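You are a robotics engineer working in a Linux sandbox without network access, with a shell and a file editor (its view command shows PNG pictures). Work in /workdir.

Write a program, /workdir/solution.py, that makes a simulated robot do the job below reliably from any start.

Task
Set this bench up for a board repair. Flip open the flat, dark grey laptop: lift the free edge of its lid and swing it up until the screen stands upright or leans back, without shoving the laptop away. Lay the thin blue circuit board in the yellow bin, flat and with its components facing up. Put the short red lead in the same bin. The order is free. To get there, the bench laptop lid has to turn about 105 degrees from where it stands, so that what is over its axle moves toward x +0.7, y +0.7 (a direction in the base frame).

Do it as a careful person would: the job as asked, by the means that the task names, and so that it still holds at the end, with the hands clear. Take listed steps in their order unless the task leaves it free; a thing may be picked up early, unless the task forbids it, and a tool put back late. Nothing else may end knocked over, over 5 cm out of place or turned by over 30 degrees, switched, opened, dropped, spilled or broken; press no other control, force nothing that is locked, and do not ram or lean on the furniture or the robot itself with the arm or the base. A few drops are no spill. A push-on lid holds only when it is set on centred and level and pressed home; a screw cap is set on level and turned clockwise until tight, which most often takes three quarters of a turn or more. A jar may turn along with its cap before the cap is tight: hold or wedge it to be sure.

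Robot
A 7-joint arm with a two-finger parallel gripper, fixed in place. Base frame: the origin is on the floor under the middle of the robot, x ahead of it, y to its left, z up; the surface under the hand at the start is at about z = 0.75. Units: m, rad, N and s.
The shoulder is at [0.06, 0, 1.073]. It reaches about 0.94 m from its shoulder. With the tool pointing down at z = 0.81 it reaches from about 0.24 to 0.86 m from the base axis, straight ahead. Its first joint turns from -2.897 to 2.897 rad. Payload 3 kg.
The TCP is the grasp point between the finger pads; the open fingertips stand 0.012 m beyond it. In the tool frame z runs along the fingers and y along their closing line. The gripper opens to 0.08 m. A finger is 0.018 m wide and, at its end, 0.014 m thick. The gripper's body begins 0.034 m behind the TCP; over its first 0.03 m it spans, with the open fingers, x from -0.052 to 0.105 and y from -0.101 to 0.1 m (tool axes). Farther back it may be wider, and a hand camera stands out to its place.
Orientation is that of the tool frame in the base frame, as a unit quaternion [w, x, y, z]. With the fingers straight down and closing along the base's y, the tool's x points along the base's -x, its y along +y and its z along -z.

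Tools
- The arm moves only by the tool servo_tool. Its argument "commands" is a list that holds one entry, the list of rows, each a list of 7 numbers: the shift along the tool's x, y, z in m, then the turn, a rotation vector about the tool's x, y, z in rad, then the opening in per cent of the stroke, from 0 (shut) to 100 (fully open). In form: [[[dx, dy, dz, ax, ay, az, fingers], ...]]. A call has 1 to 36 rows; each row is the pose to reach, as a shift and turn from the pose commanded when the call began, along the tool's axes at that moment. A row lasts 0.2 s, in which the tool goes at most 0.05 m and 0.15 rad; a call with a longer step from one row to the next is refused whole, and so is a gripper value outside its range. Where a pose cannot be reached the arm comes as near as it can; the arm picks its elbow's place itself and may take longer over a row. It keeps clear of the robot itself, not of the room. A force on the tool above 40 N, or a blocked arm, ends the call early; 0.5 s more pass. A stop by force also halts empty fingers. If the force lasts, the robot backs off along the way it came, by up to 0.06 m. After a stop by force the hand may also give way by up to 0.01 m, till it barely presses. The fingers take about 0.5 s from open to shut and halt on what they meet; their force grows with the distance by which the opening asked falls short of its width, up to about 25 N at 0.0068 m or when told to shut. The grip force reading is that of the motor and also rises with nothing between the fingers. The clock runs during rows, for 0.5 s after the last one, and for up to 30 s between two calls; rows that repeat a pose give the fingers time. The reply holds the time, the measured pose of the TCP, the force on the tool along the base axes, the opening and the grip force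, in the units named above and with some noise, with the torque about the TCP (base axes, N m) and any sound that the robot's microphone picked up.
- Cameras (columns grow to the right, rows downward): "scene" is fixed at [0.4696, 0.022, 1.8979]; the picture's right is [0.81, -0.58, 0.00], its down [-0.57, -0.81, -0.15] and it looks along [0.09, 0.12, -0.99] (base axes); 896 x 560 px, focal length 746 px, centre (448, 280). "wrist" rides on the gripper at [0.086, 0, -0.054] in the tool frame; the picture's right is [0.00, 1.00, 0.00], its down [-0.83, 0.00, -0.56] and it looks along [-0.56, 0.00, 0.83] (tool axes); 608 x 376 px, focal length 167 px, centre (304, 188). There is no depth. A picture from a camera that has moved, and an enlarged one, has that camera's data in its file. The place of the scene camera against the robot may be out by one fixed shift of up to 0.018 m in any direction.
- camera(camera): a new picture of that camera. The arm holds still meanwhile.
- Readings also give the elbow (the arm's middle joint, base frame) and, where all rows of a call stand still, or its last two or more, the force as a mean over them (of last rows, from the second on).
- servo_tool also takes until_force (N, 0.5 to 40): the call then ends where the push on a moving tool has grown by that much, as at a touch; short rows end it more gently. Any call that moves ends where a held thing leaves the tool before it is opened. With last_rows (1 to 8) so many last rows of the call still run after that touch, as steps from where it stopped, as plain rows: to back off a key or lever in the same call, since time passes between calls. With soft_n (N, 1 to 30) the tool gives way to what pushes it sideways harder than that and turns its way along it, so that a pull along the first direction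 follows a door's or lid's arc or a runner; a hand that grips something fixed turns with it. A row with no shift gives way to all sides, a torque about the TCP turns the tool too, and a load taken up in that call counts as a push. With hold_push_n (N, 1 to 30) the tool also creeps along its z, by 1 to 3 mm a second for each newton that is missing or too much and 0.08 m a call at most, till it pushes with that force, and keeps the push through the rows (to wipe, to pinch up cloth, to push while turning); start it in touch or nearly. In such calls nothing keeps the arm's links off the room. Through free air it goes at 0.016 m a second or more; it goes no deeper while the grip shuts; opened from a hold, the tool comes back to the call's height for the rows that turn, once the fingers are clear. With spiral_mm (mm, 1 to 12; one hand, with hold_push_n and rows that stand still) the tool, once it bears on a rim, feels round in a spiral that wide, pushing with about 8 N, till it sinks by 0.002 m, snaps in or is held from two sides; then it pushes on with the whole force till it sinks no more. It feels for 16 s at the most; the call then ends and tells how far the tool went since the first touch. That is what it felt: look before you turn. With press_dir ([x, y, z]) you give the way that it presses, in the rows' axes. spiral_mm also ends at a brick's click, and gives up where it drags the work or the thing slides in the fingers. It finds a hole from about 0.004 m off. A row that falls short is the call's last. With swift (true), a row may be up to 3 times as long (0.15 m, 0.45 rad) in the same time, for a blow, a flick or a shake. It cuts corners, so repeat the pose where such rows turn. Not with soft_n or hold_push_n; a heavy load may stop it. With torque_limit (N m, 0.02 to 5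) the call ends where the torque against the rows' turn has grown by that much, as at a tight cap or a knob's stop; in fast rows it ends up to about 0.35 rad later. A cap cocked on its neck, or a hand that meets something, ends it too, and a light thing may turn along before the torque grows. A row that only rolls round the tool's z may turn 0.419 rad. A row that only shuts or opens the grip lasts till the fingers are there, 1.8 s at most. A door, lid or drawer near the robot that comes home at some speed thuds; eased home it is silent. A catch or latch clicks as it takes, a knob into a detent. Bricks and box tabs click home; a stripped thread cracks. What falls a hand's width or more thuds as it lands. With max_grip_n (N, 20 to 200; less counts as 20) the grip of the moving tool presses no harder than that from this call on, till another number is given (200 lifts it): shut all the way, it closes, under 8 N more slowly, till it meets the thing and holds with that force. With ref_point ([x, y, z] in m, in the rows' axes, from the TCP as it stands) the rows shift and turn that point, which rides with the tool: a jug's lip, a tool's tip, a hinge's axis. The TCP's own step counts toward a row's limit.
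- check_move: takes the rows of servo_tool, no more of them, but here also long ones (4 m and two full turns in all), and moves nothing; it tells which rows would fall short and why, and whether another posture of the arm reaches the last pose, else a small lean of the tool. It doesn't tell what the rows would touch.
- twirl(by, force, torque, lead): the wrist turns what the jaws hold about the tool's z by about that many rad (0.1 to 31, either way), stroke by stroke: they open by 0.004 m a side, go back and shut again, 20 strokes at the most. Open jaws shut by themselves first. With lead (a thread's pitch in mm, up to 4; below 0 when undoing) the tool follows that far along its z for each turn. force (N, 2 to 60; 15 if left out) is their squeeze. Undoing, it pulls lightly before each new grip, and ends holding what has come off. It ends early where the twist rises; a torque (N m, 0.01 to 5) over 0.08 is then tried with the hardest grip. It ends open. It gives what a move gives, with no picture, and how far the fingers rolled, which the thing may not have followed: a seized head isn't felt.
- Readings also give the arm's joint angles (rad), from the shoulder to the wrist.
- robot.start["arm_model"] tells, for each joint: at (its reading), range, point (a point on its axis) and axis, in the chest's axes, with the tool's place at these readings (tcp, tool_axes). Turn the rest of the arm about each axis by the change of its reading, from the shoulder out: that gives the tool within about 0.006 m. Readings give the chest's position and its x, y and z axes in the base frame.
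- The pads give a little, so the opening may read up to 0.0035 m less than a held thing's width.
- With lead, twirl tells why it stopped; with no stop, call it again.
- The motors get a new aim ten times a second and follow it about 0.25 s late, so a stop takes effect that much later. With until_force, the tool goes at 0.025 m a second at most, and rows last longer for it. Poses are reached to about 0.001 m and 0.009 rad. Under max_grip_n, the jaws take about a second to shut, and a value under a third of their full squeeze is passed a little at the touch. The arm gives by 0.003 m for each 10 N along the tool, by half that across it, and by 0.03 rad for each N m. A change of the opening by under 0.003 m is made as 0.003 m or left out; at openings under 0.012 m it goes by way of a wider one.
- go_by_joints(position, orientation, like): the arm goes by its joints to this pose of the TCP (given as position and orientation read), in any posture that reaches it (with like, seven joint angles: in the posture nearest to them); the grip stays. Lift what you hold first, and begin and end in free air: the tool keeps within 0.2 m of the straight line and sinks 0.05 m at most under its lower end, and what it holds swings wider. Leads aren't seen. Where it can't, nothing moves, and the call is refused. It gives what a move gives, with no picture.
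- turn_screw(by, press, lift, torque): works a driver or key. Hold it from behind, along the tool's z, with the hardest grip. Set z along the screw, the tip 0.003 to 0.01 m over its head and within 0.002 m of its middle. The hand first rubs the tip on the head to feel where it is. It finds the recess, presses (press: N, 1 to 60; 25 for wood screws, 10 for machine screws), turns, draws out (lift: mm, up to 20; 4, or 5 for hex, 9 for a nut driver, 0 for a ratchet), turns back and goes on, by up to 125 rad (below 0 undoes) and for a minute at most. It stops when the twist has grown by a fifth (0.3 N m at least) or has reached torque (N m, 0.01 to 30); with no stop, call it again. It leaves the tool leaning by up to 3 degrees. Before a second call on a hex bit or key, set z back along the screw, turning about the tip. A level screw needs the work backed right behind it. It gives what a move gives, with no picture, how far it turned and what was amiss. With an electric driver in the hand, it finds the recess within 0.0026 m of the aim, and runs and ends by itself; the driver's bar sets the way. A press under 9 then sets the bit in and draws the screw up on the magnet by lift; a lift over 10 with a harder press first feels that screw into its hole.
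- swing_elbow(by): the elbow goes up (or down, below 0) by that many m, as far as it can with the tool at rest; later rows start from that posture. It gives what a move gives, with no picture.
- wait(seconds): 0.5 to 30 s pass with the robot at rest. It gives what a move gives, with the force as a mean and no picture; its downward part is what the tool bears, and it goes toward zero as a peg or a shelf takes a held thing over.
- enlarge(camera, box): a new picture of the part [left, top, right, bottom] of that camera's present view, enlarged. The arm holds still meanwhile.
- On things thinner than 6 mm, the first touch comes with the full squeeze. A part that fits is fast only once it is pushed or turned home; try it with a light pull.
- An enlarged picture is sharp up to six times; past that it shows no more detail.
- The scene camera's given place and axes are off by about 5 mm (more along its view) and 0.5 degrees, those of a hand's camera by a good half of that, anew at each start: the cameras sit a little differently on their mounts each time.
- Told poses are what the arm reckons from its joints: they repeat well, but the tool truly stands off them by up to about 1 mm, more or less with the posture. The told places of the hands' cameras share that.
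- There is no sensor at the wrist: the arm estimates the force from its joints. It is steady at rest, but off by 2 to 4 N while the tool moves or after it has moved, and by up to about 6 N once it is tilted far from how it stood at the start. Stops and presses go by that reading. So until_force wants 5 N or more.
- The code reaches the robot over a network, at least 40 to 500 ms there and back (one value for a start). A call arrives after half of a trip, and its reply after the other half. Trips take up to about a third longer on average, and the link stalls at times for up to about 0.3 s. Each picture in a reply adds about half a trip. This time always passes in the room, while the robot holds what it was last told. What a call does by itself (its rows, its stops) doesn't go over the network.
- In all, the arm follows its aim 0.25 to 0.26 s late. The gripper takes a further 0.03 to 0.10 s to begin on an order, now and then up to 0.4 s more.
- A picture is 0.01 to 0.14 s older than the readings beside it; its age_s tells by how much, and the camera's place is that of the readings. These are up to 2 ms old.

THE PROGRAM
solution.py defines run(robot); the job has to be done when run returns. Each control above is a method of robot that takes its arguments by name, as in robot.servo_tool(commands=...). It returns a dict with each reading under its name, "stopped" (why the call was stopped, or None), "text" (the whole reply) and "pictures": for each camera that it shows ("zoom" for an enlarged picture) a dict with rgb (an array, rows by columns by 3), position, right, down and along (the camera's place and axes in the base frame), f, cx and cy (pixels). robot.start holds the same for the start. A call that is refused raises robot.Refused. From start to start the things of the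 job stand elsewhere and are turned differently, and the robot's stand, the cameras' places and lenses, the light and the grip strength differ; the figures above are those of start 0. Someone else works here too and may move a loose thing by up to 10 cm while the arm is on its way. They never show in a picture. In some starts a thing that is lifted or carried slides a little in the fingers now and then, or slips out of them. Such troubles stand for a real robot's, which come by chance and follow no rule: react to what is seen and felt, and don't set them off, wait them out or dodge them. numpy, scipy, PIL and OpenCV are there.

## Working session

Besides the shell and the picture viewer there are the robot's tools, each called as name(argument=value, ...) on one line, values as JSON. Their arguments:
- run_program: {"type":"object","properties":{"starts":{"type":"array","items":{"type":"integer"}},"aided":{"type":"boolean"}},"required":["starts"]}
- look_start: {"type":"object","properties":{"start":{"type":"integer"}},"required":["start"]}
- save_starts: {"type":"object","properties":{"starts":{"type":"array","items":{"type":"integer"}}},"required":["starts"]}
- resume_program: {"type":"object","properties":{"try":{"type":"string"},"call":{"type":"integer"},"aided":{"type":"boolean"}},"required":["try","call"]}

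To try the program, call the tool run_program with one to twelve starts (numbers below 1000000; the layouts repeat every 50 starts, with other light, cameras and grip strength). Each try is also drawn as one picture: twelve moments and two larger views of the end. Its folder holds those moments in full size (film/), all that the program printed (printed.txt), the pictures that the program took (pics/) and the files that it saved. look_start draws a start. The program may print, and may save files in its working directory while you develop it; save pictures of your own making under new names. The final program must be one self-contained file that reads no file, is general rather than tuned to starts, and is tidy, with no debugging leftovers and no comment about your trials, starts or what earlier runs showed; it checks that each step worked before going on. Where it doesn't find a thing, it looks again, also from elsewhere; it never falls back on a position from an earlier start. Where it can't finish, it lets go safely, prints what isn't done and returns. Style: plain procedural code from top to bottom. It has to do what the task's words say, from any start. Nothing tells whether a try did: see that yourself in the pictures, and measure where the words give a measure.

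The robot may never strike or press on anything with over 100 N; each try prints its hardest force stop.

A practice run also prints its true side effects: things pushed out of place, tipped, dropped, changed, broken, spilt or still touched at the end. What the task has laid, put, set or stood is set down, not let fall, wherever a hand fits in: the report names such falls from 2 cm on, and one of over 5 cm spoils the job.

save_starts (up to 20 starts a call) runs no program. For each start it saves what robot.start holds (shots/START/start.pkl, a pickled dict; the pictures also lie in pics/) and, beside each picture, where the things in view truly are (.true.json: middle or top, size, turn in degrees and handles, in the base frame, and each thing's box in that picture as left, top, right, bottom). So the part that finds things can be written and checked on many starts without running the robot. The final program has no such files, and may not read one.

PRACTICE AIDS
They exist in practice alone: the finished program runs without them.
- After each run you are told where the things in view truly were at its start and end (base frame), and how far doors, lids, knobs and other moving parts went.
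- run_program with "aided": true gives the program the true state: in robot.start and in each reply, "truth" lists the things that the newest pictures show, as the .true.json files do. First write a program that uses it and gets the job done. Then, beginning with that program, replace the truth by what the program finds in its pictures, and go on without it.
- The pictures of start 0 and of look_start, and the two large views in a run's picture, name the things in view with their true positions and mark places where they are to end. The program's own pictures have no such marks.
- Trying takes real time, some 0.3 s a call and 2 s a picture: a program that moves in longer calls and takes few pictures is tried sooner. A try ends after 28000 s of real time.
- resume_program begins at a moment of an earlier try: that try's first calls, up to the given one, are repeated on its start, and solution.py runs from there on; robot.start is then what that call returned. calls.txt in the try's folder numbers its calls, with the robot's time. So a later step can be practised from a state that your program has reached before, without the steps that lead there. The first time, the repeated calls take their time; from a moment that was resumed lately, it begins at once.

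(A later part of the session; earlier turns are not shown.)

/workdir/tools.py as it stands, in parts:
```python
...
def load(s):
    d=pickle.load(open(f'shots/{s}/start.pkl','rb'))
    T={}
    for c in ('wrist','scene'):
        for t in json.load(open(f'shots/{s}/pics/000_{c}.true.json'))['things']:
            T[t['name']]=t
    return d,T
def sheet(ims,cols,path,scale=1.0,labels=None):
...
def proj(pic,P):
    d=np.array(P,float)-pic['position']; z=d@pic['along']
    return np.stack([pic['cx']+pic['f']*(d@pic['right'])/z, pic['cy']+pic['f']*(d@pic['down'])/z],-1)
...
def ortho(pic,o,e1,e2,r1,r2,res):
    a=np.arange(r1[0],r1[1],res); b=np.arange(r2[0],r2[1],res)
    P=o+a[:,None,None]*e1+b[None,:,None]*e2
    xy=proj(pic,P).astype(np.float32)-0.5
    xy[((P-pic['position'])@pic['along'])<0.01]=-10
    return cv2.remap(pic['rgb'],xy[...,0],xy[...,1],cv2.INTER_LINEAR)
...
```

run_program(starts=[6,2,7], aided=true)

```text
start 6: the program crashed; ended at 141 s after 108 calls; force stops 0; side effects: none; picture: runs/008_start6/film.png
truly, at the start (base frame, m): bench laptop lid middle [0.439, 0.367, 0.774], turned to -0.0 degrees (shut 0.0, open 125.0); motor driver board middle [0.573, 0.165, 0.756], turned -125.0 degrees; yellow parts bin 901 top [0.757, 0.275, 0.754], turned -37.0 degrees; red spliced lead middle [0.897, 0.102, 0.755], turned 122.0 degrees; bench laptop middle [0.439, 0.367, 0.759], turned -45.0 degrees
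truly, at the end (base frame, m): bench laptop lid middle [0.439, 0.368, 0.793], turned to 9.5 degrees (shut 0.0, open 125.0); motor driver board middle [0.749, 0.263, 0.76], turned -38.0 degrees; yellow parts bin 901 top [0.757, 0.275, 0.754], turned -37.0 degrees; red spliced lead middle [0.721, 0.223, 0.759], turned 143.0 degrees; yellow parts bin middle [0.757, 0.275, 0.81], turned -37.0 degrees; bench laptop middle [0.438, 0.367, 0.759], turned -45.0 degrees
truly, parts that move: bench laptop lid turns from 0 (shut) to 125 (open) degrees: -0 at the start, -0 to 9.5 on the way, 9.5 at the end
grasp {'place': array([0.6125, 0.1725, 0.7674]), 'opening': np.float64(0.022), 'width': np.float64(0.008), 'fit': False, 'pose': array([ 0.573 ,  0.165 ,  0.75  , -2.1817])} [ 0.1581  0.2258 -0.9613]
held 0.0069
grasp {'place': array([0.589 , 0.0582, 0.7623]), 'opening': 0.08, 'width': np.float64(0.07), 'fit': np.True_, 'pose': array([ 0.607 ,  0.084 ,  0.75  , -2.1817])} [-0.04   -0.0571 -0.9976]
touch True [ 0.0005  0.0001 -0.    ]
held 0.0686
setdown 0.01575086950299656 [-0.015  -0.0295  0.0355] [ 0.     -0.2079 -0.9781]
grasp {'place': array([0.8745, 0.1358, 0.7664]), 'opening': np.float64(0.028), 'width': 0.007, 'fit': False, 'pose': array([0.897 , 0.102 , 0.75  , 2.1293])} [ 0.1634  0.0198 -0.9864]
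touch True [-0.0003 -0.0002 -0.0003]
held 0.0053
grasp {'place': array([ 0.7559, -0.0344,  0.7623]), 'opening': np.float64(0.028), 'width': 0.007, 'fit': True, 'pose': array([ 0.735 , -0.001 ,  0.75  ,  2.1293])} [ 0.037  -0.0592 -0.9976]
touch True [-0.0005  0.0001 -0.0001]
held 0.0092
setdown 0.020404997906823395 [-0.063  -0.0371  0.0398] [ 0.     -0.2756 -0.9613]
bench touch -0.009569562364792339
gap [-0.1006 -0.1781  0.019 ] [-2.1 -0.4 -0.2]
lift [-0.7 -6.4 -4.1]
lift [-3.5 -0.7 -1.4]
lid 9.5 [-0.0016  0.0006  0.     -0.0071]
Traceback (most recent call last):
  File "solution.py", line 506, in run
    try: _run(spy)
         ~~~~^^^^^
  File "solution.py", line 478, in run
    p,Q=push(a0,0.02); travel(robot,p-0.06*Q[:,2],Q); snap(robot); move(robot,[(p,Q)],0.02)
                       ~~~~~~^^^^^^^^^^^^^^^^^^^^^^^
  File "solution.py", line 293, in travel
    raise Setback("there is no clear route")
<run_path>.Setback: there is no clear route

start 2: the program ran to its end; ended at 187 s after 121 calls; force stops 0; side effects: none; picture: runs/008_start2/film.png
truly, at the start (base frame, m): bench laptop lid middle [0.624, 0.04, 0.774], turned to -0.0 degrees (shut 0.0, open 125.0); motor driver board middle [0.45, -0.375, 0.756], turned -6.0 degrees; yellow parts bin 901 top [0.784, -0.25, 0.754], turned -82.0 degrees; red spliced lead middle [0.75, -0.522, 0.755], turned -107.0 degrees
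truly, at the end (base frame, m): bench laptop lid middle [0.782, 0.038, 0.884], turned to 102.3 degrees (shut 0.0, open 125.0); motor driver board middle [0.748, -0.26, 0.76], turned 106.0 degrees; yellow parts bin 901 top [0.784, -0.25, 0.754], turned -82.0 degrees; red spliced lead middle [0.697, -0.262, 0.759], turned -82.0 degrees; yellow parts bin middle [0.784, -0.25, 0.81], turned -82.0 degrees; bench laptop middle [0.642, 0.043, 0.759], turned -92.0 degrees
truly, parts that move: bench laptop lid turns from 0 (shut) to 125 (open) degrees: -0 at the start, -0 to 102.3 on the way, 102.3 at the end
grasp {'place': array([ 0.4187, -0.3717,  0.7623]), 'opening': 0.08, 'width': np.float64(0.07), 'fit': np.True_, 'pose': array([ 0.45  , -0.375 ,  0.75  , -0.1047])} [-0.0694  0.0073 -0.9976]
touch True [ 0.0001 -0.0003  0.0007]
held 0.0
SETBACK empty
grasp {'place': array([ 0.4429, -0.4551,  0.7623]), 'opening': 0.08, 'width': np.float64(0.07), 'fit': np.True_, 'pose': array([ 0.474 , -0.46  ,  0.75  , -0.1571])} [-0.0689  0.0109 -0.9976]
touch True [-0.     -0.      0.0008]
held 0.0691
setdown 0.01617810262147505 [-0.0336 -0.0332  0.038 ] [ 0.033  -0.2737 -0.9613]
grasp {'place': array([ 0.7481, -0.5175,  0.7625]), 'opening': np.float64(0.05177005012087606), 'width': 0.007, 'fit': False, 'pose': array([ 0.75  , -0.522 ,  0.75  , -1.1675])} [ 0.2416 -0.5663 -0.788 ]
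touch True [-0.0001 -0.0006  0.0029]
held 0.0094
grasp {'place': array([ 0.5596, -0.3987,  0.7623]), 'opening': np.float64(0.028), 'width': 0.007, 'fit': True, 'pose': array([ 0.575 , -0.435 ,  0.75  , -1.1694])} [-0.0273  0.0642 -0.9976]
touch True [-0.0003 -0.      0.0008]
held 0.0094
setdown 0.02940499790682339 [-0.075   0.0371  0.0488] [ 0.      0.2756 -0.9613]
bench touch -0.009327460283516387
gap [-0.0999 -0.1789  0.0194] [-0.4  1.1  1. ]
lift [-1.7 -1.6 -5.1]
lift [-0.7  1.8 -2.7]
lid 14.1 [-0.001  0.     0.     0.   ]
push 63.02535746439056 57.2 [-6.3  1.  -1. ] [ 0.0181  0.0036  0.     -0.04  ] [ 0.087  0.122  0.068  2.332  1.593  0.173 -1.257]
push 85.94366926962348 81.7 [-4.9  2.  -1.6] [ 0.0181  0.0036  0.     -0.04  ] [ 0.093  0.258  0.038  2.112  1.332  0.187 -1.007]
push 105.00000000000001 102.3 [-3.9 -0.1 -0.3] [ 0.0181  0.0036  0.     -0.04  ] [ 0.112  0.44   0.     1.876  1.187  0.202 -0.862]

start 7: the program crashed; ended at 91 s after 72 calls; force stops 0; side effects: none; picture: runs/008_start7/film.png
truly, at the start (base frame, m): bench laptop lid middle [0.3, 0.427, 0.774], turned to -0.0 degrees (shut 0.0, open 125.0); motor driver board middle [0.58, 0.048, 0.756], turned -108.0 degrees; yellow parts bin 901 top [0.618, 0.335, 0.754], turned -37.0 degrees; red spliced lead middle [0.725, -0.004, 0.755], turned -9.0 degrees
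truly, at the end (base frame, m): bench laptop lid middle [0.301, 0.43, 0.799], turned to 13.0 degrees (shut 0.0, open 125.0); motor driver board middle [0.609, 0.323, 0.76], turned -36.0 degrees; yellow parts bin 901 top [0.618, 0.335, 0.754], turned -37.0 degrees; red spliced lead middle [0.582, 0.284, 0.759], turned 143.0 degrees; yellow parts bin middle [0.618, 0.335, 0.81], turned -37.0 degrees; bench laptop middle [0.299, 0.427, 0.759], turned -45.0 degrees
truly, parts that move: bench laptop lid turns from 0 (shut) to 125 (open) degrees: -0 at the start, -0 to 13 on the way, 13 at the end
grasp {'place': array([0.5703, 0.0181, 0.7623]), 'opening': 0.08, 'width': np.float64(0.07), 'fit': np.True_, 'pose': array([ 0.58 ,  0.048,  0.75 , -1.885])} [-0.0216 -0.0663 -0.9976]
touch True [ 0.     -0.0002  0.0004]
held 0.0686
setdown 0.01575086950299655 [-0.015  -0.0295  0.0355] [ 0.     -0.2079 -0.9781]
grasp {'place': array([0.686 , 0.0022, 0.7623]), 'opening': np.float64(0.028), 'width': 0.007, 'fit': True, 'pose': array([ 0.725 , -0.004 ,  0.75  , -0.1571])} [-0.0689  0.0109 -0.9976]
touch True [-0.0002  0.0009  0.0003]
held 0.0091
setdown 0.020404997906823395 [-0.063  -0.0371  0.0398] [ 0.     -0.2756 -0.9613]
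bench touch -0.009482715767962557
gap [-0.1009 -0.179   0.0191] [ 0.3 -0.5 -0.7]
lift [ 0.5 -3.2 -3.5]
lift [0.  1.1 1.1]
lid 13.0 [-0.0006  0.0006  0.     -0.0071]
Traceback (most recent call last):
  File "solution.py", line 506, in run
    try: _run(spy)
         ~~~~^^^^^
  File "solution.py", line 478, in run
    p,Q=push(a0,0.02); travel(robot,p-0.06*Q[:,2],Q); snap(robot); move(robot,[(p,Q)],0.02)
                       ~~~~~~^^^^^^^^^^^^^^^^^^^^^^^
  File "solution.py", line 285, in travel
    raise Setback("a pose is out of reach")
<run_path>.Setback: a pose is out of reach
```

```bash
cd /workdir; sed -n '1,22p' runs/008_start2/trace.txt | cut -c1-260 | sed 's/<_run<run//; s/<<module>//'; echo; grep -h -o "dq=[0-9.]* dp=[0-9.]*" runs/008*/trace.txt | sort | tail -5; tail -14 runs/008_start6/trace.txt | cut -c1-220; grep -h -o "\[[a-z ]*: [^]]*\]" runs/008*/trace.txt | sed 's/row [0-9]*//' | sort | uniq -c
```

```text
1 go_by_joints travel<view<run<run cpu=0 t=1.4 p=[0.4945, -0.2497, 1.05] F=[-0.5, 2.1, -0.4] op=0.08 q=[-0.5, -0.12, -0.02, 2.26, -0.0, 1.0, -0.52] dq=0.02 dp=0.0006
2 camera snap<run<run cpu=0
3 enlarge snap<run<run cpu=0
4 go_by_joints travel<view<stow<run cpu=0 t=3.4 p=[0.4936, -0.3749, 0.9994] F=[-0.5, 2.6, 0.1] op=0.08 q=[-0.69, 0.15, -0.02, 2.07, 0.0, 0.92, -0.72] dq=0.02 dp=0.0007
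5 camera snap<stow<run<run cpu=0
6 enlarge snap<stow<run<run cpu=0
7 go_by_joints travel<stow<run<run cpu=0 t=5.5 p=[0.4186, -0.3719, 0.8326] F=[-0.3, 2.2, 0.7] op=0.08 q=[-0.79, 0.35, -0.0, 2.3, -0.09, 0.55, -0.62] dq=0.00 dp=0.0004
8 camera snap<stow<run<run cpu=0
9 enlarge snap<stow<run<run cpu=0
10 servo_tool servo<move<stow<run cpu=0 t=7.7 p=[0.4186, -0.3718, 0.767] F=[-1.2, 1.1, -0.3] op=0.08 q=[-0.78, 0.51, -0.02, 2.27, -0.09, 0.42, -0.61]
11 servo_tool servo<feel<stow<run cpu=0 t=10.1 p=[0.4188, -0.372, 0.763] F=[-1.4, 1.3, 0.9] op=0.08 q=[-0.78, 0.52, -0.02, 2.26, -0.09, 0.41, -0.61] [stopped: stopped in row 8: the force on the tool changed by as much as was asked; the commanded pose now lies 
12 servo_tool servo<move<stow<run cpu=0 t=11.0 p=[0.4188, -0.372, 0.763] F=[-1.5, 1.3, 0.6] op=0.08 q=[-0.78, 0.52, -0.02, 2.26, -0.09, 0.41, -0.61]
13 servo_tool servo<set_grip<stow<run cpu=0 t=12.7 p=[0.4187, -0.3719, 0.7629] F=[0.7, 1.0, 4.1] op=0.0 q=[-0.78, 0.52, -0.01, 2.26, -0.09, 0.41, -0.61]
14 servo_tool servo<move<stow<run cpu=0 t=14.4 p=[0.4183, -0.3709, 0.8316] F=[-0.5, 1.8, -0.8] op=0.0 q=[-0.79, 0.35, -0.01, 2.3, -0.08, 0.55, -0.62]
15 camera snap<stow<run<run cpu=0
16 servo_tool servo<set_grip<run<run cpu=0 t=16.5 p=[0.4182, -0.3709, 0.8321] F=[-0.6, 1.4, -0.5] op=0.08 q=[-0.79, 0.34, -0.01, 2.3, -0.08, 0.55, -0.62]
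17 servo_tool servo<run<run cpu=0 t=17.8 p=[0.4178, -0.3706, 0.9019] F=[-0.8, 0.5, -0.1] op=0.08 q=[-0.78, 0.18, -0.01, 2.3, -0.07, 0.7, -0.64]
18 camera snap<run<run cpu=0
19 camera run<run<_run_code cpu=0
20 go_by_joints travel<view<stow<run cpu=1 t=20.1 p=[0.4942, -0.4601, 0.9998] F=[-1.6, 0.8, -0.1] op=0.08 q=[-0.82, 0.32, 0.0, 1.83, 0.0, 1.0, -0.82] dq=0.00 dp=0.0003
21 camera snap<stow<run<run cpu=1
22 enlarge snap<stow<run<run cpu=1

dq=0.04 dp=0.0010
dq=0.05 dp=0.0004
dq=0.05 dp=0.0005
dq=0.05 dp=0.0006
dq=0.19 dp=0.0006
95 camera snap<run<run<<module> cpu=3
96 enlarge snap<run<run<<module> cpu=3
97 go_by_joints travel<run<run<<module> cpu=3 t=120.0 p=[0.4871, 0.1773, 0.8654] F=[-1.5, 0.6, -0.3] op=0.0799 q=[0.2, 0.34, -0.02, 2.21, 0.67, 1.17, -1.06] dq=0.02 dp=0.0006
98 camera snap<run<run<<module> cpu=3
99 servo_tool servo<move<run<run cpu=3 t=121.6 p=[0.4874, 0.1781, 0.8004] F=[-1.4, -1.5, -0.2] op=0.0799 q=[0.2, 0.49, 0.0, 2.18, 0.7, 1.06, -1.13]
100 servo_tool servo<feel<run<run cpu=3 t=123.8 p=[0.4872, 0.1781, 0.7958] F=[-2.2, -0.1, 2.1] op=0.0799 q=[0.2, 0.5, 0.0, 2.18, 0.71, 1.06, -1.13] [stopped: stopped in row 8: the force on the tool changed by as much as 
101 servo_tool servo<move<run<run cpu=3 t=124.8 p=[0.485, 0.179, 0.8046] F=[-1.8, -1.6, -2.0] op=0.0799 q=[0.2, 0.48, 0.0, 2.19, 0.7, 1.07, -1.13]
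102 servo_tool servo<feel<run<run cpu=3 t=129.7 p=[0.4794, 0.1847, 0.8049] F=[-2.1, -0.4, -0.2] op=0.0799 q=[0.21, 0.47, 0.01, 2.21, 0.71, 1.05, -1.12] [stopped: stopped in row 21: the force on the tool changed by as muc
103 servo_tool servo<move<run<run cpu=3 t=132.8 p=[0.4815, 0.187, 0.8193] F=[-0.7, -6.4, -4.1] op=0.0799 q=[0.22, 0.46, 0.0, 2.18, 0.66, 1.12, -1.02]
104 servo_tool servo<move<run<run cpu=3 t=137.4 p=[0.5356, 0.2402, 0.9535] F=[-3.5, -0.7, -1.4] op=0.0799 q=[0.29, 0.54, -0.01, 1.65, 0.46, 1.73, -0.41]
105 servo_tool servo<move<run<run cpu=3 t=138.9 p=[0.5989, 0.1772, 0.9536] F=[-3.7, -1.1, -1.5] op=0.0799 q=[0.2, 0.7, -0.04, 1.38, 0.4, 1.88, -0.47]
106 camera snap<run<run<<module> cpu=3
107 go_by_joints travel<view<run<run cpu=3 t=141.2 p=[0.5932, 0.1111, 1.0495] F=[1.1, -0.4, -1.0] op=0.0799 q=[0.23, 0.01, -0.02, 2.11, -0.0, 1.02, -0.58] dq=0.02 dp=0.0005
108 camera snap<run<run<<module> cpu=3
     18 [stopped: stopped in : the force on the tool changed by as much as was asked; the commanded pose now lies on the row's line, as far along as the tool got]
```

```bash
cd /workdir; cat >> tools.py <<'E'
def rlog(run):
    L=pickle.load(open(f'runs/{run}/log.pkl','rb'))
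    for n,kw,r in L:
        for p in r['pictures'].values():
            if 'png' in p: p['rgb']=cv2.imdecode(p.pop('png'),1)
    return L
def pics(run):
    return [(i,list(r['pictures'].values())[-1],r.get('truth')) for i,(n,kw,r) in enumerate(rlog(run)) if r['pictures']]
E
python3 -c "
from tools import *
P=pics('008_start2'); print([i for i,_,_ in P]); P=[p for p in P if p[0] not in (0,5,6,15,18,19,21,22)]
sheet([p['rgb'] for _,p,_ in P],5,'pics/a.png',0.6,[i for i,_,_ in P])"
```

```text
[0, 2, 3, 5, 6, 8, 9, 15, 18, 19, 21, 22, 24, 25, 31, 33, 35, 37, 40, 44, 45, 47, 48, 51, 52, 58, 64, 66, 67, 70, 71, 77, 79, 81, 83, 86, 90, 91, 93, 94, 96, 104, 106, 109, 112, 114, 116, 119, 121]
```

View /workdir/pics/a.png

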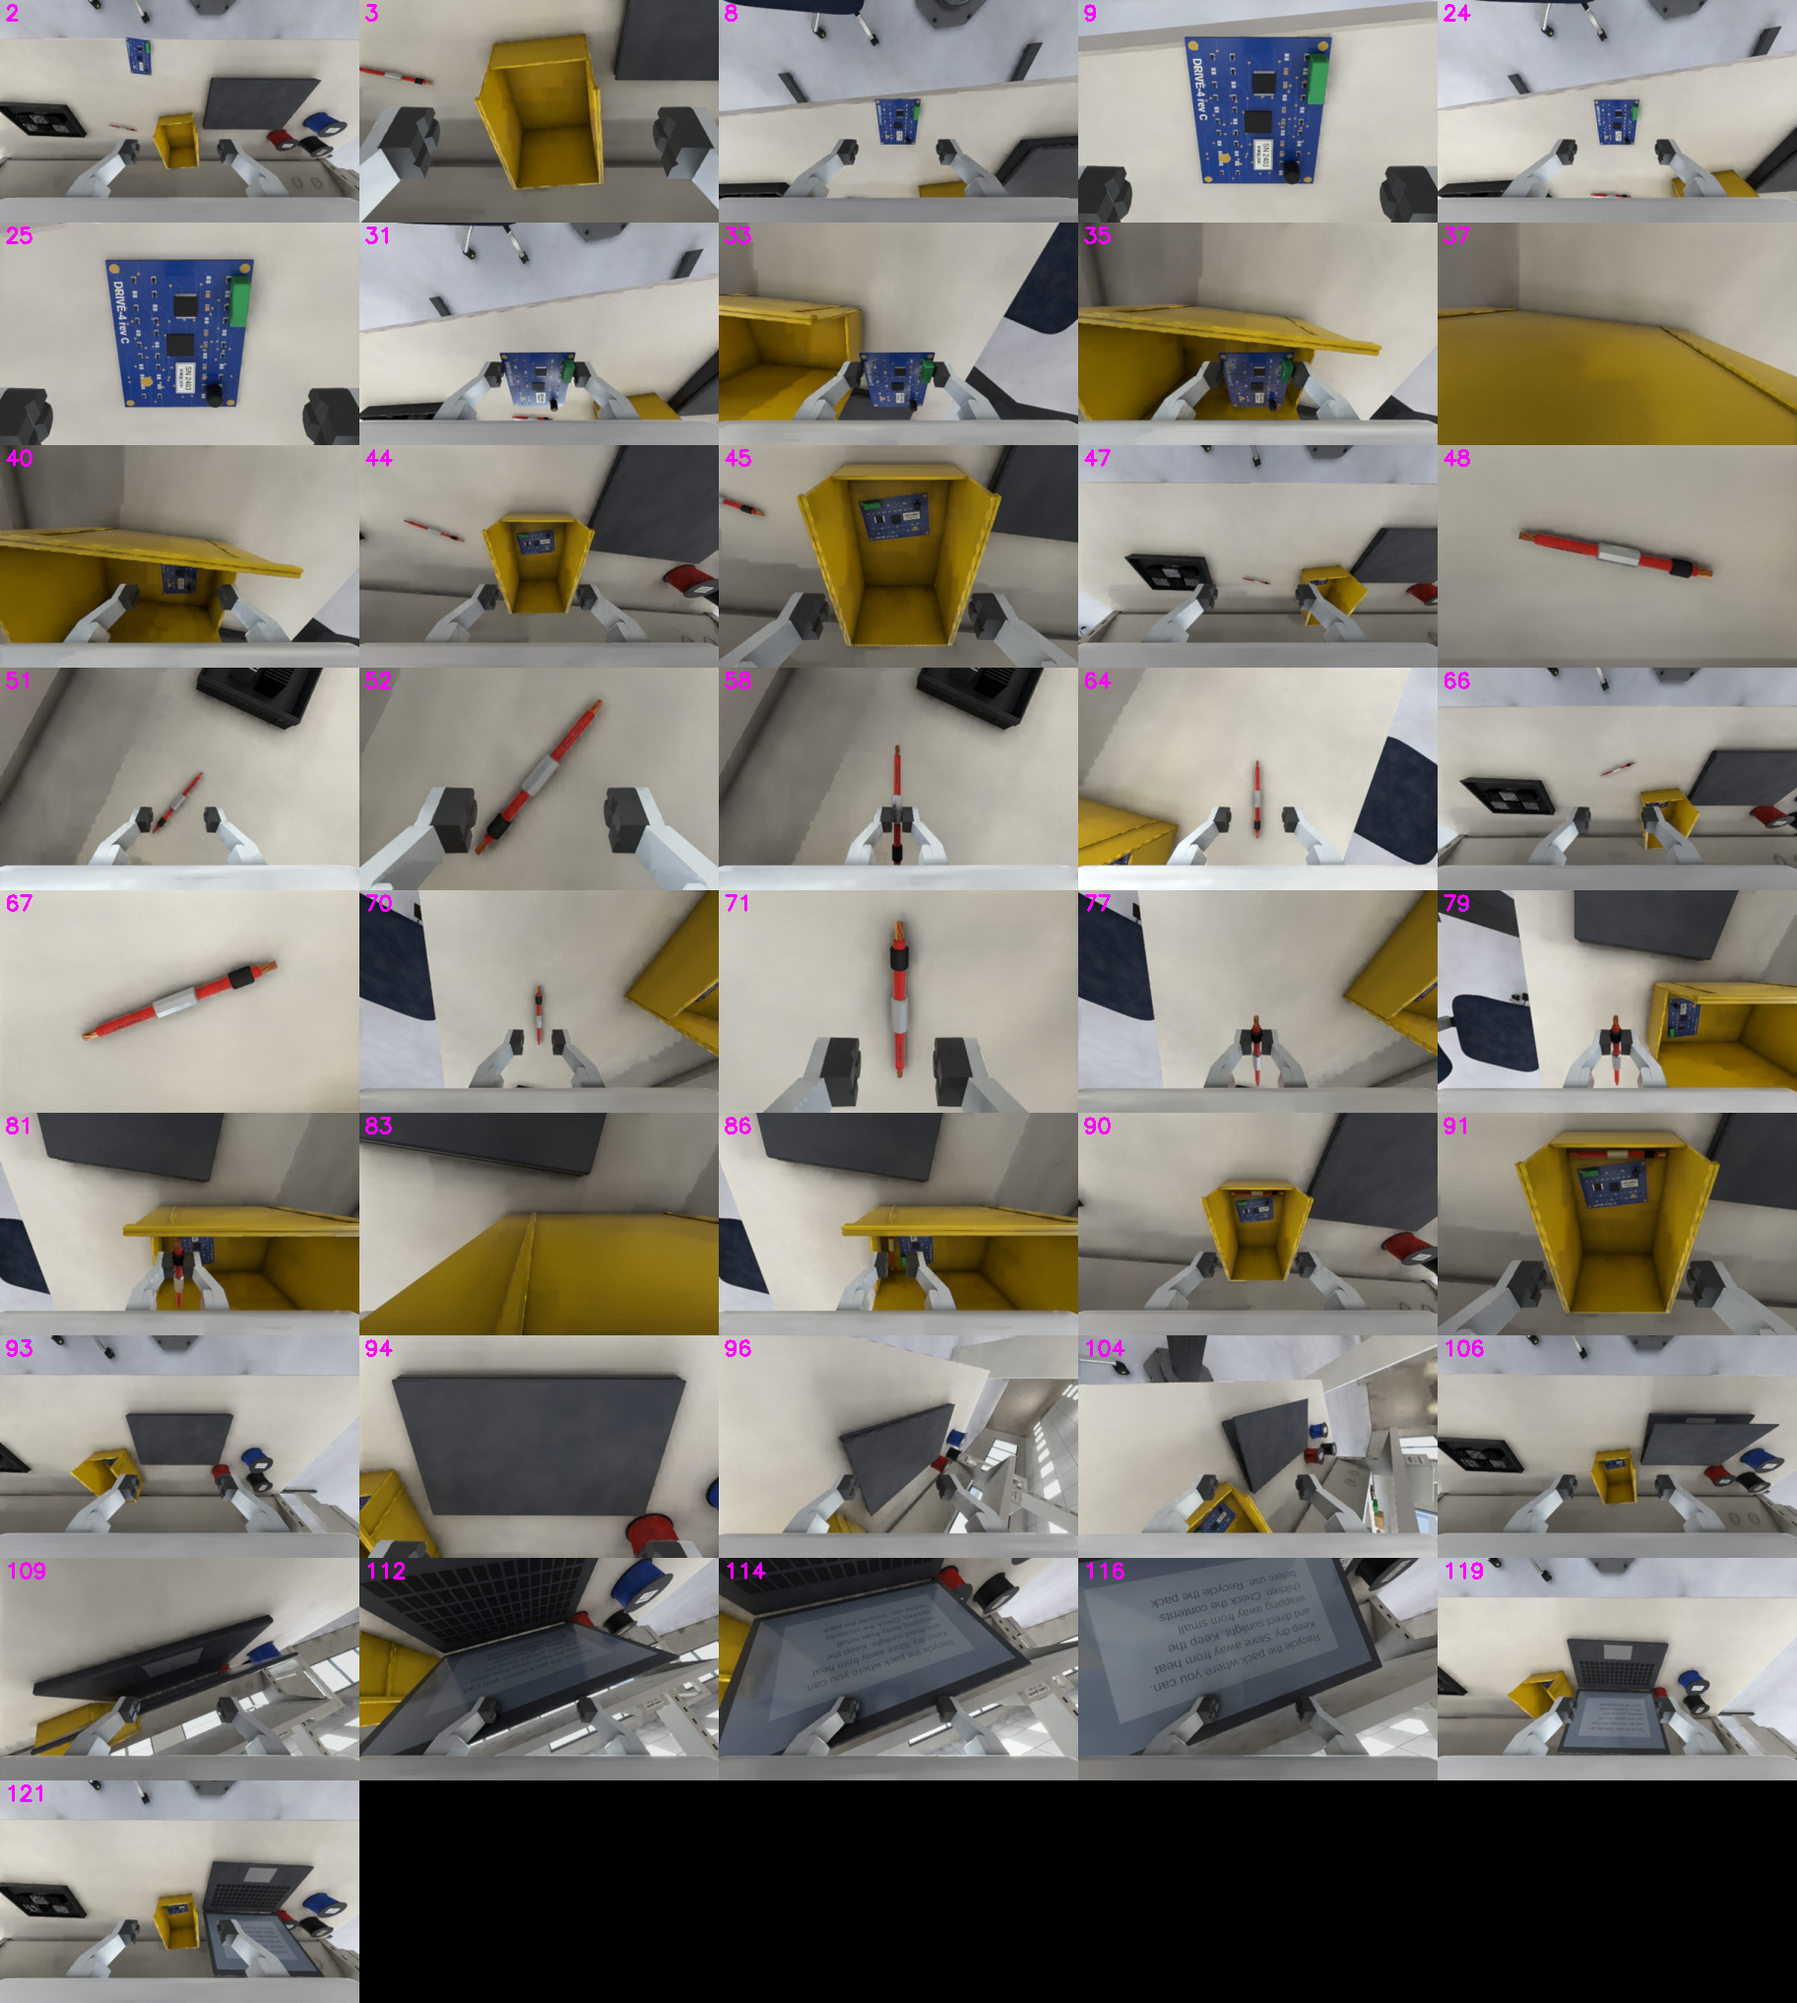

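```bash
cd /workdir && ls && cat mk.sh && cat src/1_head.py src/2_arm.py
```

```text
__pycache__
body.py
kin.py
lib0.py
mk.sh
pics
runs
shots
solution.py
src
start0
tools.py
#!/bin/bash
cd /workdir; cat src/1_head.py src/2_arm.py src/3_see.py src/4_plan.py src/5_job.py > solution.py
if [ "$1" = dev ]; then cat src/9_dev.py >> solution.py; fi
python3 -m py_compile solution.py
"""Set the bench up: board and lead into the yellow bin, then the laptop open."""
from itertools import product

import cv2
import numpy as np
from scipy.optimize import least_squares
from scipy.spatial.transform import Rotation

UP = np.array([0.0, 0.0, 1.0])
BENCH = 0.75
SHELF_SETBACK = 0.415          # from the bench's front edge to the shelf's
SHELF_UNDERSIDE = BENCH + 0.272

# Length, width and height of the things. A pose is (x, y, z of the foot, heading of the length).
# The headings of the bin and the laptop point from their fronts to their backs.
SIZE = {
    "board": np.array([0.100, 0.070, 0.0016]),
    "lead": np.array([0.130, 0.010, 0.010]),
    "bin": np.array([0.230, 0.158, 0.120]),
    "laptop": np.array([0.230, 0.360, 0.027]),
}
BIN_FLOOR = 0.004
BIN_FRONT_WALL = 0.061
BIN_INSIDE = np.array([0.111, 0.071])          # half length, half width
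TERMINAL = np.array([0.022, 0.008, 0.010])     # the green block on the board
HINGE_HEIGHT = 0.022
LID_GAP_HEIGHT = 0.0193
LID_GOAL = np.radians(105)

TIP = 0.012                    # fingertips beyond the TCP
STROKE = 0.08

ARM = {}                       # the arm's model, its readings and its commanded pose
WORLD = {}                     # what has been seen on the bench


class Setback(Exception):
    """A step did not work; the caller looks again and tries anew."""


# ---------------------------------------------------------------- geometry

def heading(angle):
    return np.array([np.cos(angle), np.sin(angle), 0.0])


def bearing(vector):
    return np.arctan2(vector[1], vector[0])


def turn(rotvec):
    return cv2.Rodrigues(np.array(rotvec, float))[0]


def rotvec_of(matrix):
    return Rotation.from_matrix(matrix).as_rotvec()


def tool_frame(yaw, tilt=0.0, roll=0.0):
    """Fingers down, camera toward yaw; tilt raises the camera, roll raises the tool's +y end."""
    x = heading(yaw)
    down = np.column_stack([x, np.cross(-UP, x), -UP])
    return down @ turn([-roll, 0, 0]) @ turn([0, tilt, 0])


def to_world(pose, points):
    return pose[:3] + np.asarray(points, float) @ turn(UP * pose[3]).T


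def to_local(pose, points):
    return (np.asarray(points, float) - pose[:3]) @ turn(UP * pose[3])


def bounds(name):
    return SIZE[name] * [-0.5, -0.5, 0], SIZE[name] * [0.5, 0.5, 1]


def corners(low, high):
    return np.array(list(product(*zip(low, high))))


def skin(low, high, step=0.006):
    """Points on the faces of a box."""
    axes = [np.linspace(a, b, int(np.ceil((b - a) / step)) + 1) for a, b in zip(low, high)]
    grid = np.stack(np.meshgrid(*axes), -1).reshape(-1, 3)
    return grid[(np.isclose(grid, low) | np.isclose(grid, high)).any(1)]


def clearance(points, boxes, radii=0.0):
    """Least distance from points (or balls) to boxes given as (pose, low, high)."""
    least = np.inf
    for pose, low, high in boxes:
        local = to_local(pose, points)
        outside = np.maximum(np.maximum(low - local, local - high), 0)
        least = min(least, (np.sqrt((outside ** 2).sum(-1)) - radii).min())
    return least


# ---------------------------------------------------------------- the arm's shape and kinematics

def load_arm(start):
    model, chest = start["arm_model"], np.array(start["chest position"])
    axes = np.array(model["axis"])
    ARM.update(
        at=np.array(model["at"]), range=np.array(model["range"]),
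        point=np.array(model["point"]) + chest,
        axis=axes / np.linalg.norm(axes, axis=1, keepdims=True),
        tcp=np.array(model["tcp"]) + chest,
        tool=Rotation.from_matrix(np.array(model["tool_axes"]).T).as_matrix(),
        hand=hand_shape(), grip=STROKE, load=np.zeros((0, 3)), lens_shift=np.zeros(3))
    note(start)


def hand_shape():
    """Points on the gripper's body, its fittings and its camera, in the tool frame."""
    body = skin([-0.018, -0.103, -0.098], [0.018, 0.102, -0.034])
    body[:, 0] *= np.interp(body[:, 2], [-0.098, -0.034], [1.75, 1.0])
    fittings = skin([-0.032, -0.09, -0.15], [0.032, 0.085, -0.1], 0.012)
    block = skin([-0.052, -0.016, -0.083], [-0.03, 0.016, -0.045])
    stalk = skin([-0.03, -0.005, -0.0045], [0.03, 0.005, 0.0045]) @ turn([0, 0.39, 0])
    camera = skin([-0.012] * 3, [0.012] * 3) @ turn([0, 0.6, 0])
    return np.vstack([body, fittings, block, stalk + [0.056, 0, -0.085], camera + [0.093, 0, -0.066]])


def hand_points(opening):
    pad = skin([-0.009, 0, -0.006], [0.009, 0.014, TIP])
    shank = skin([-0.011, 0.012, -0.034], [0.011, 0.025, -0.02])
    finger = np.vstack([pad, shank]) + [0, opening / 2, 0]
    return np.vstack([ARM["hand"], finger, finger * [1, -1, 1]])


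def forward(joints):
    """The TCP's place and frame, and a point and the axis of every joint."""
    frame, shift, points, axes = np.eye(3), np.zeros(3), [], []
    for point, axis, angle in zip(ARM["point"], ARM["axis"], joints - ARM["at"]):
        points.append(frame @ point + shift)
        axes.append(frame @ axis)
        frame = frame @ turn(axis * angle)
        shift = points[-1] - frame @ point
    return frame @ ARM["tcp"] + shift, frame @ ARM["tool"], np.array(points), np.array(axes)


def posture(place, frame, seed=None):
    """Elbow-up joint angles for a pose, well inside the joints' ranges, or None."""
    low, high = ARM["range"][:, 0] + 0.15, ARM["range"][:, 1] - 0.15
    low[3] = 0.7               # keeps the elbow bent
    if seed is None:
        swing = bearing(place - 0.2 * frame[:, 2] - ARM["point"][0])
        middle = (low[6] + high[6]) / 2
        roll = (swing - bearing(-frame[:, 0]) - middle + np.pi) % (2 * np.pi) - np.pi + middle
        seed = [swing, 0.4, 0, 1.8, 0, 0.95, roll]
    joints = np.array(seed, float)
    for _ in range(30):
        at, has, points, axes = forward(joints)
        error = np.r_[place - at, 0.3 * rotvec_of(frame @ has.T)]
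        if np.linalg.norm(error) < 3e-4:
            return joints
        jacobian = np.vstack([np.cross(axes, at - points).T, 0.3 * axes.T])
        jacobian[:, 2] = 0
        step = jacobian.T @ np.linalg.solve(jacobian @ jacobian.T + 1e-4 * np.eye(6), error)
        joints = np.clip(joints + step * min(1, 0.4 / np.abs(step).max()), low, high)
    return None


def arm_is_clear(joints, boxes):
    """Whether the wrist and the forearm, taken as balls, keep off the boxes."""
    place, frame, points, axes = forward(joints)
    balls = [place - back * frame[:, 2] for back in (0.14, 0.175, 0.21, 0.26)]
    balls += [points[5], points[5] + 0.08 * axes[5], points[5] - 0.08 * axes[5]]
    radii = np.array([0.046, 0.047, 0.052, 0.06, 0.06, 0.05, 0.05])
    return clearance(np.array(balls), boxes, radii) > 0.004


def reachable(poses, points, boxes, margin):
    """Whether the arm can run through these poses with the tool's points clear of the boxes."""
    if any(clearance(place + points @ frame.T, boxes) < margin for place, frame in poses):
        return False
    joints = None
    for place, frame in poses:
        joints = posture(place, frame, joints)
        if joints is None or not arm_is_clear(joints, boxes):
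            return False
    return True


def obstacles(but=()):
    """Boxes round the shelf and everything known on the bench."""
    boxes = list(WORLD.get("clutter", []))
    for name in SIZE:
        if name in WORLD and name not in but:
            low, high = bounds(name)
            boxes.append((WORLD[name], low, np.maximum(high, [0, 0, 0.013])))
    if "edge" in WORLD:
        boxes.append((WORLD["edge"], [SHELF_SETBACK - 0.008, -2, SHELF_UNDERSIDE - BENCH - 0.008], [2, 2, 1]))
    if WORLD.get("lid", 0) > 0.03 and "lid" not in but:
        half = [0.02, SIZE["laptop"][1] / 2, 0.02]
        for radius in np.linspace(0.02, 0.22, 6):
            middle = lid_point(WORLD["lid"], radius)
            boxes.append((WORLD["laptop"], middle - half, middle + half))
    return boxes


def lid_point(angle, radius, side=0.0, above=0.0):
    """A point that turns with the lid, in the laptop's frame."""
    hinge = np.array([SIZE["laptop"][0] / 2, side, HINGE_HEIGHT])
    return hinge + turn([0, angle, 0]) @ [-radius, 0, above]


# ---------------------------------------------------------------- moving

def note(reply, aim=None):
    """Keep a reply's readings and tell whether the tool got to its aim."""
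    w, x, y, z = reply["orientation"]
    place, frame = np.array(reply["position"]), Rotation.from_quat([x, y, z, w]).as_matrix()
    arrived = (aim is not None and not reply["stopped"] and np.linalg.norm(aim[0] - place) < 0.006
               and np.linalg.norm(rotvec_of(frame.T @ aim[1])) < 0.04)
    ARM.update(place=place, frame=frame, joints=np.array(reply["joint angles"]),
               opening=reply["opening"], force=np.array(reply["contact_force"]),
               stopped=reply["stopped"], aim=aim if arrived else (place, frame))
    return arrived


def servo(robot, poses, step=0.03, **options):
    """Go through the poses in straight lines; False if the tool was stopped or fell short."""
    path, (place, frame) = [], ARM["aim"]
    for goal, goal_frame in poses:
        twist = rotvec_of(frame.T @ goal_frame)
        count = int(max(np.linalg.norm(goal - place) / step, np.linalg.norm(twist) / 0.1)) + 1
        for share in np.arange(1, count + 1) / count:
            path.append((place + share * (goal - place), frame @ turn(share * twist)))
        place, frame = goal, goal_frame
    for first in range(0, len(path), 36):
        part, (place, frame) = path[first:first + 36], ARM["aim"]
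        rows = [np.r_[frame.T @ (p - place), rotvec_of(frame.T @ f), ARM["grip"] / STROKE * 100].tolist()
                for p, f in part]
        if not note(robot.servo_tool(commands=[rows], **options), part[-1]):
            return False
    return True


def move(robot, poses, step=0.03, **options):
    if not servo(robot, poses, step, **options):
        raise Setback(ARM["stopped"] or "the arm fell short")


def feel(robot, way, step=0.001):
    """Creep along a way until the tool touches something; True if it did."""
    place, frame = ARM["aim"]
    servo(robot, [(place + way, frame)], step, until_force=5)
    return bool(ARM["stopped"])


def set_grip(robot, opening):
    if opening != ARM["grip"]:
        ARM["grip"] = opening
        servo(robot, [ARM["aim"]] * 3)


def leg_is_clear(start, end, points, boxes, margin):
    count = int(np.abs(end - start).max() / 0.04) + 2
    lowest = min(BENCH + 0.02, (ARM["place"] + points @ ARM["frame"].T)[:, 2].min() - 0.002)
    for share in sorted(np.arange(1, count) / count, key=lambda s: abs(s - 0.5)):
        joints = start + share * (end - start)
        place, frame = forward(joints)[:2]
        cloud = place + points @ frame.T
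        wanted = min(margin, 0.002 * count * min(share, 1 - share))
        if cloud[:, 2].min() < lowest or clearance(cloud, boxes) < wanted or not arm_is_clear(joints, boxes):
            return False
    return True


def detours(joints):
    """Postures higher up or nearer the bench's front than this one."""
    place, frame = forward(joints)[:2]
    inward = heading(WORLD["edge"][3] if "edge" in WORLD else bearing(place))
    shifts = ((0, 0.06), (0, 0.13), (0.1, 0), (0.08, 0.1), (0.2, 0.02), (0.18, 0.14), (0.05, 0.25))
    found = [posture(place - back * inward + rise * UP, frame, joints) for back, rise in shifts]
    return [[]] + [[q] for q in found if q is not None]


def travel(robot, place, frame):
    """Go by the joints to a pose in free air, on the shortest route that is clear."""
    goal = posture(place, frame)
    if goal is None:
        raise Setback("a pose is out of reach")
    points, boxes = np.vstack([hand_points(ARM["opening"]), ARM["load"]]), obstacles()
    routes = [[ARM["joints"], *out, *back, goal] for out, back in product(detours(ARM["joints"]), detours(goal))]
    routes.sort(key=lambda route: np.linalg.norm(np.diff(route, axis=0), axis=1).sum() + 0.3 * len(route))
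    for margin, route in product((0.02, 0.004), routes):
        if all(leg_is_clear(a, b, points, boxes, margin) for a, b in zip(route, route[1:])):
            break
    else:
        raise Setback("there is no clear route")
    for joints in route[1:]:
        aim = (place, frame) if joints is goal else forward(joints)[:2]
        x, y, z, w = Rotation.from_matrix(aim[1]).as_quat().tolist()
        reply = robot.go_by_joints(position=aim[0].tolist(), orientation=[w, x, y, z], like=joints.tolist())
        if not note(reply, aim):
            raise Setback(ARM["stopped"] or "the arm fell short")
```

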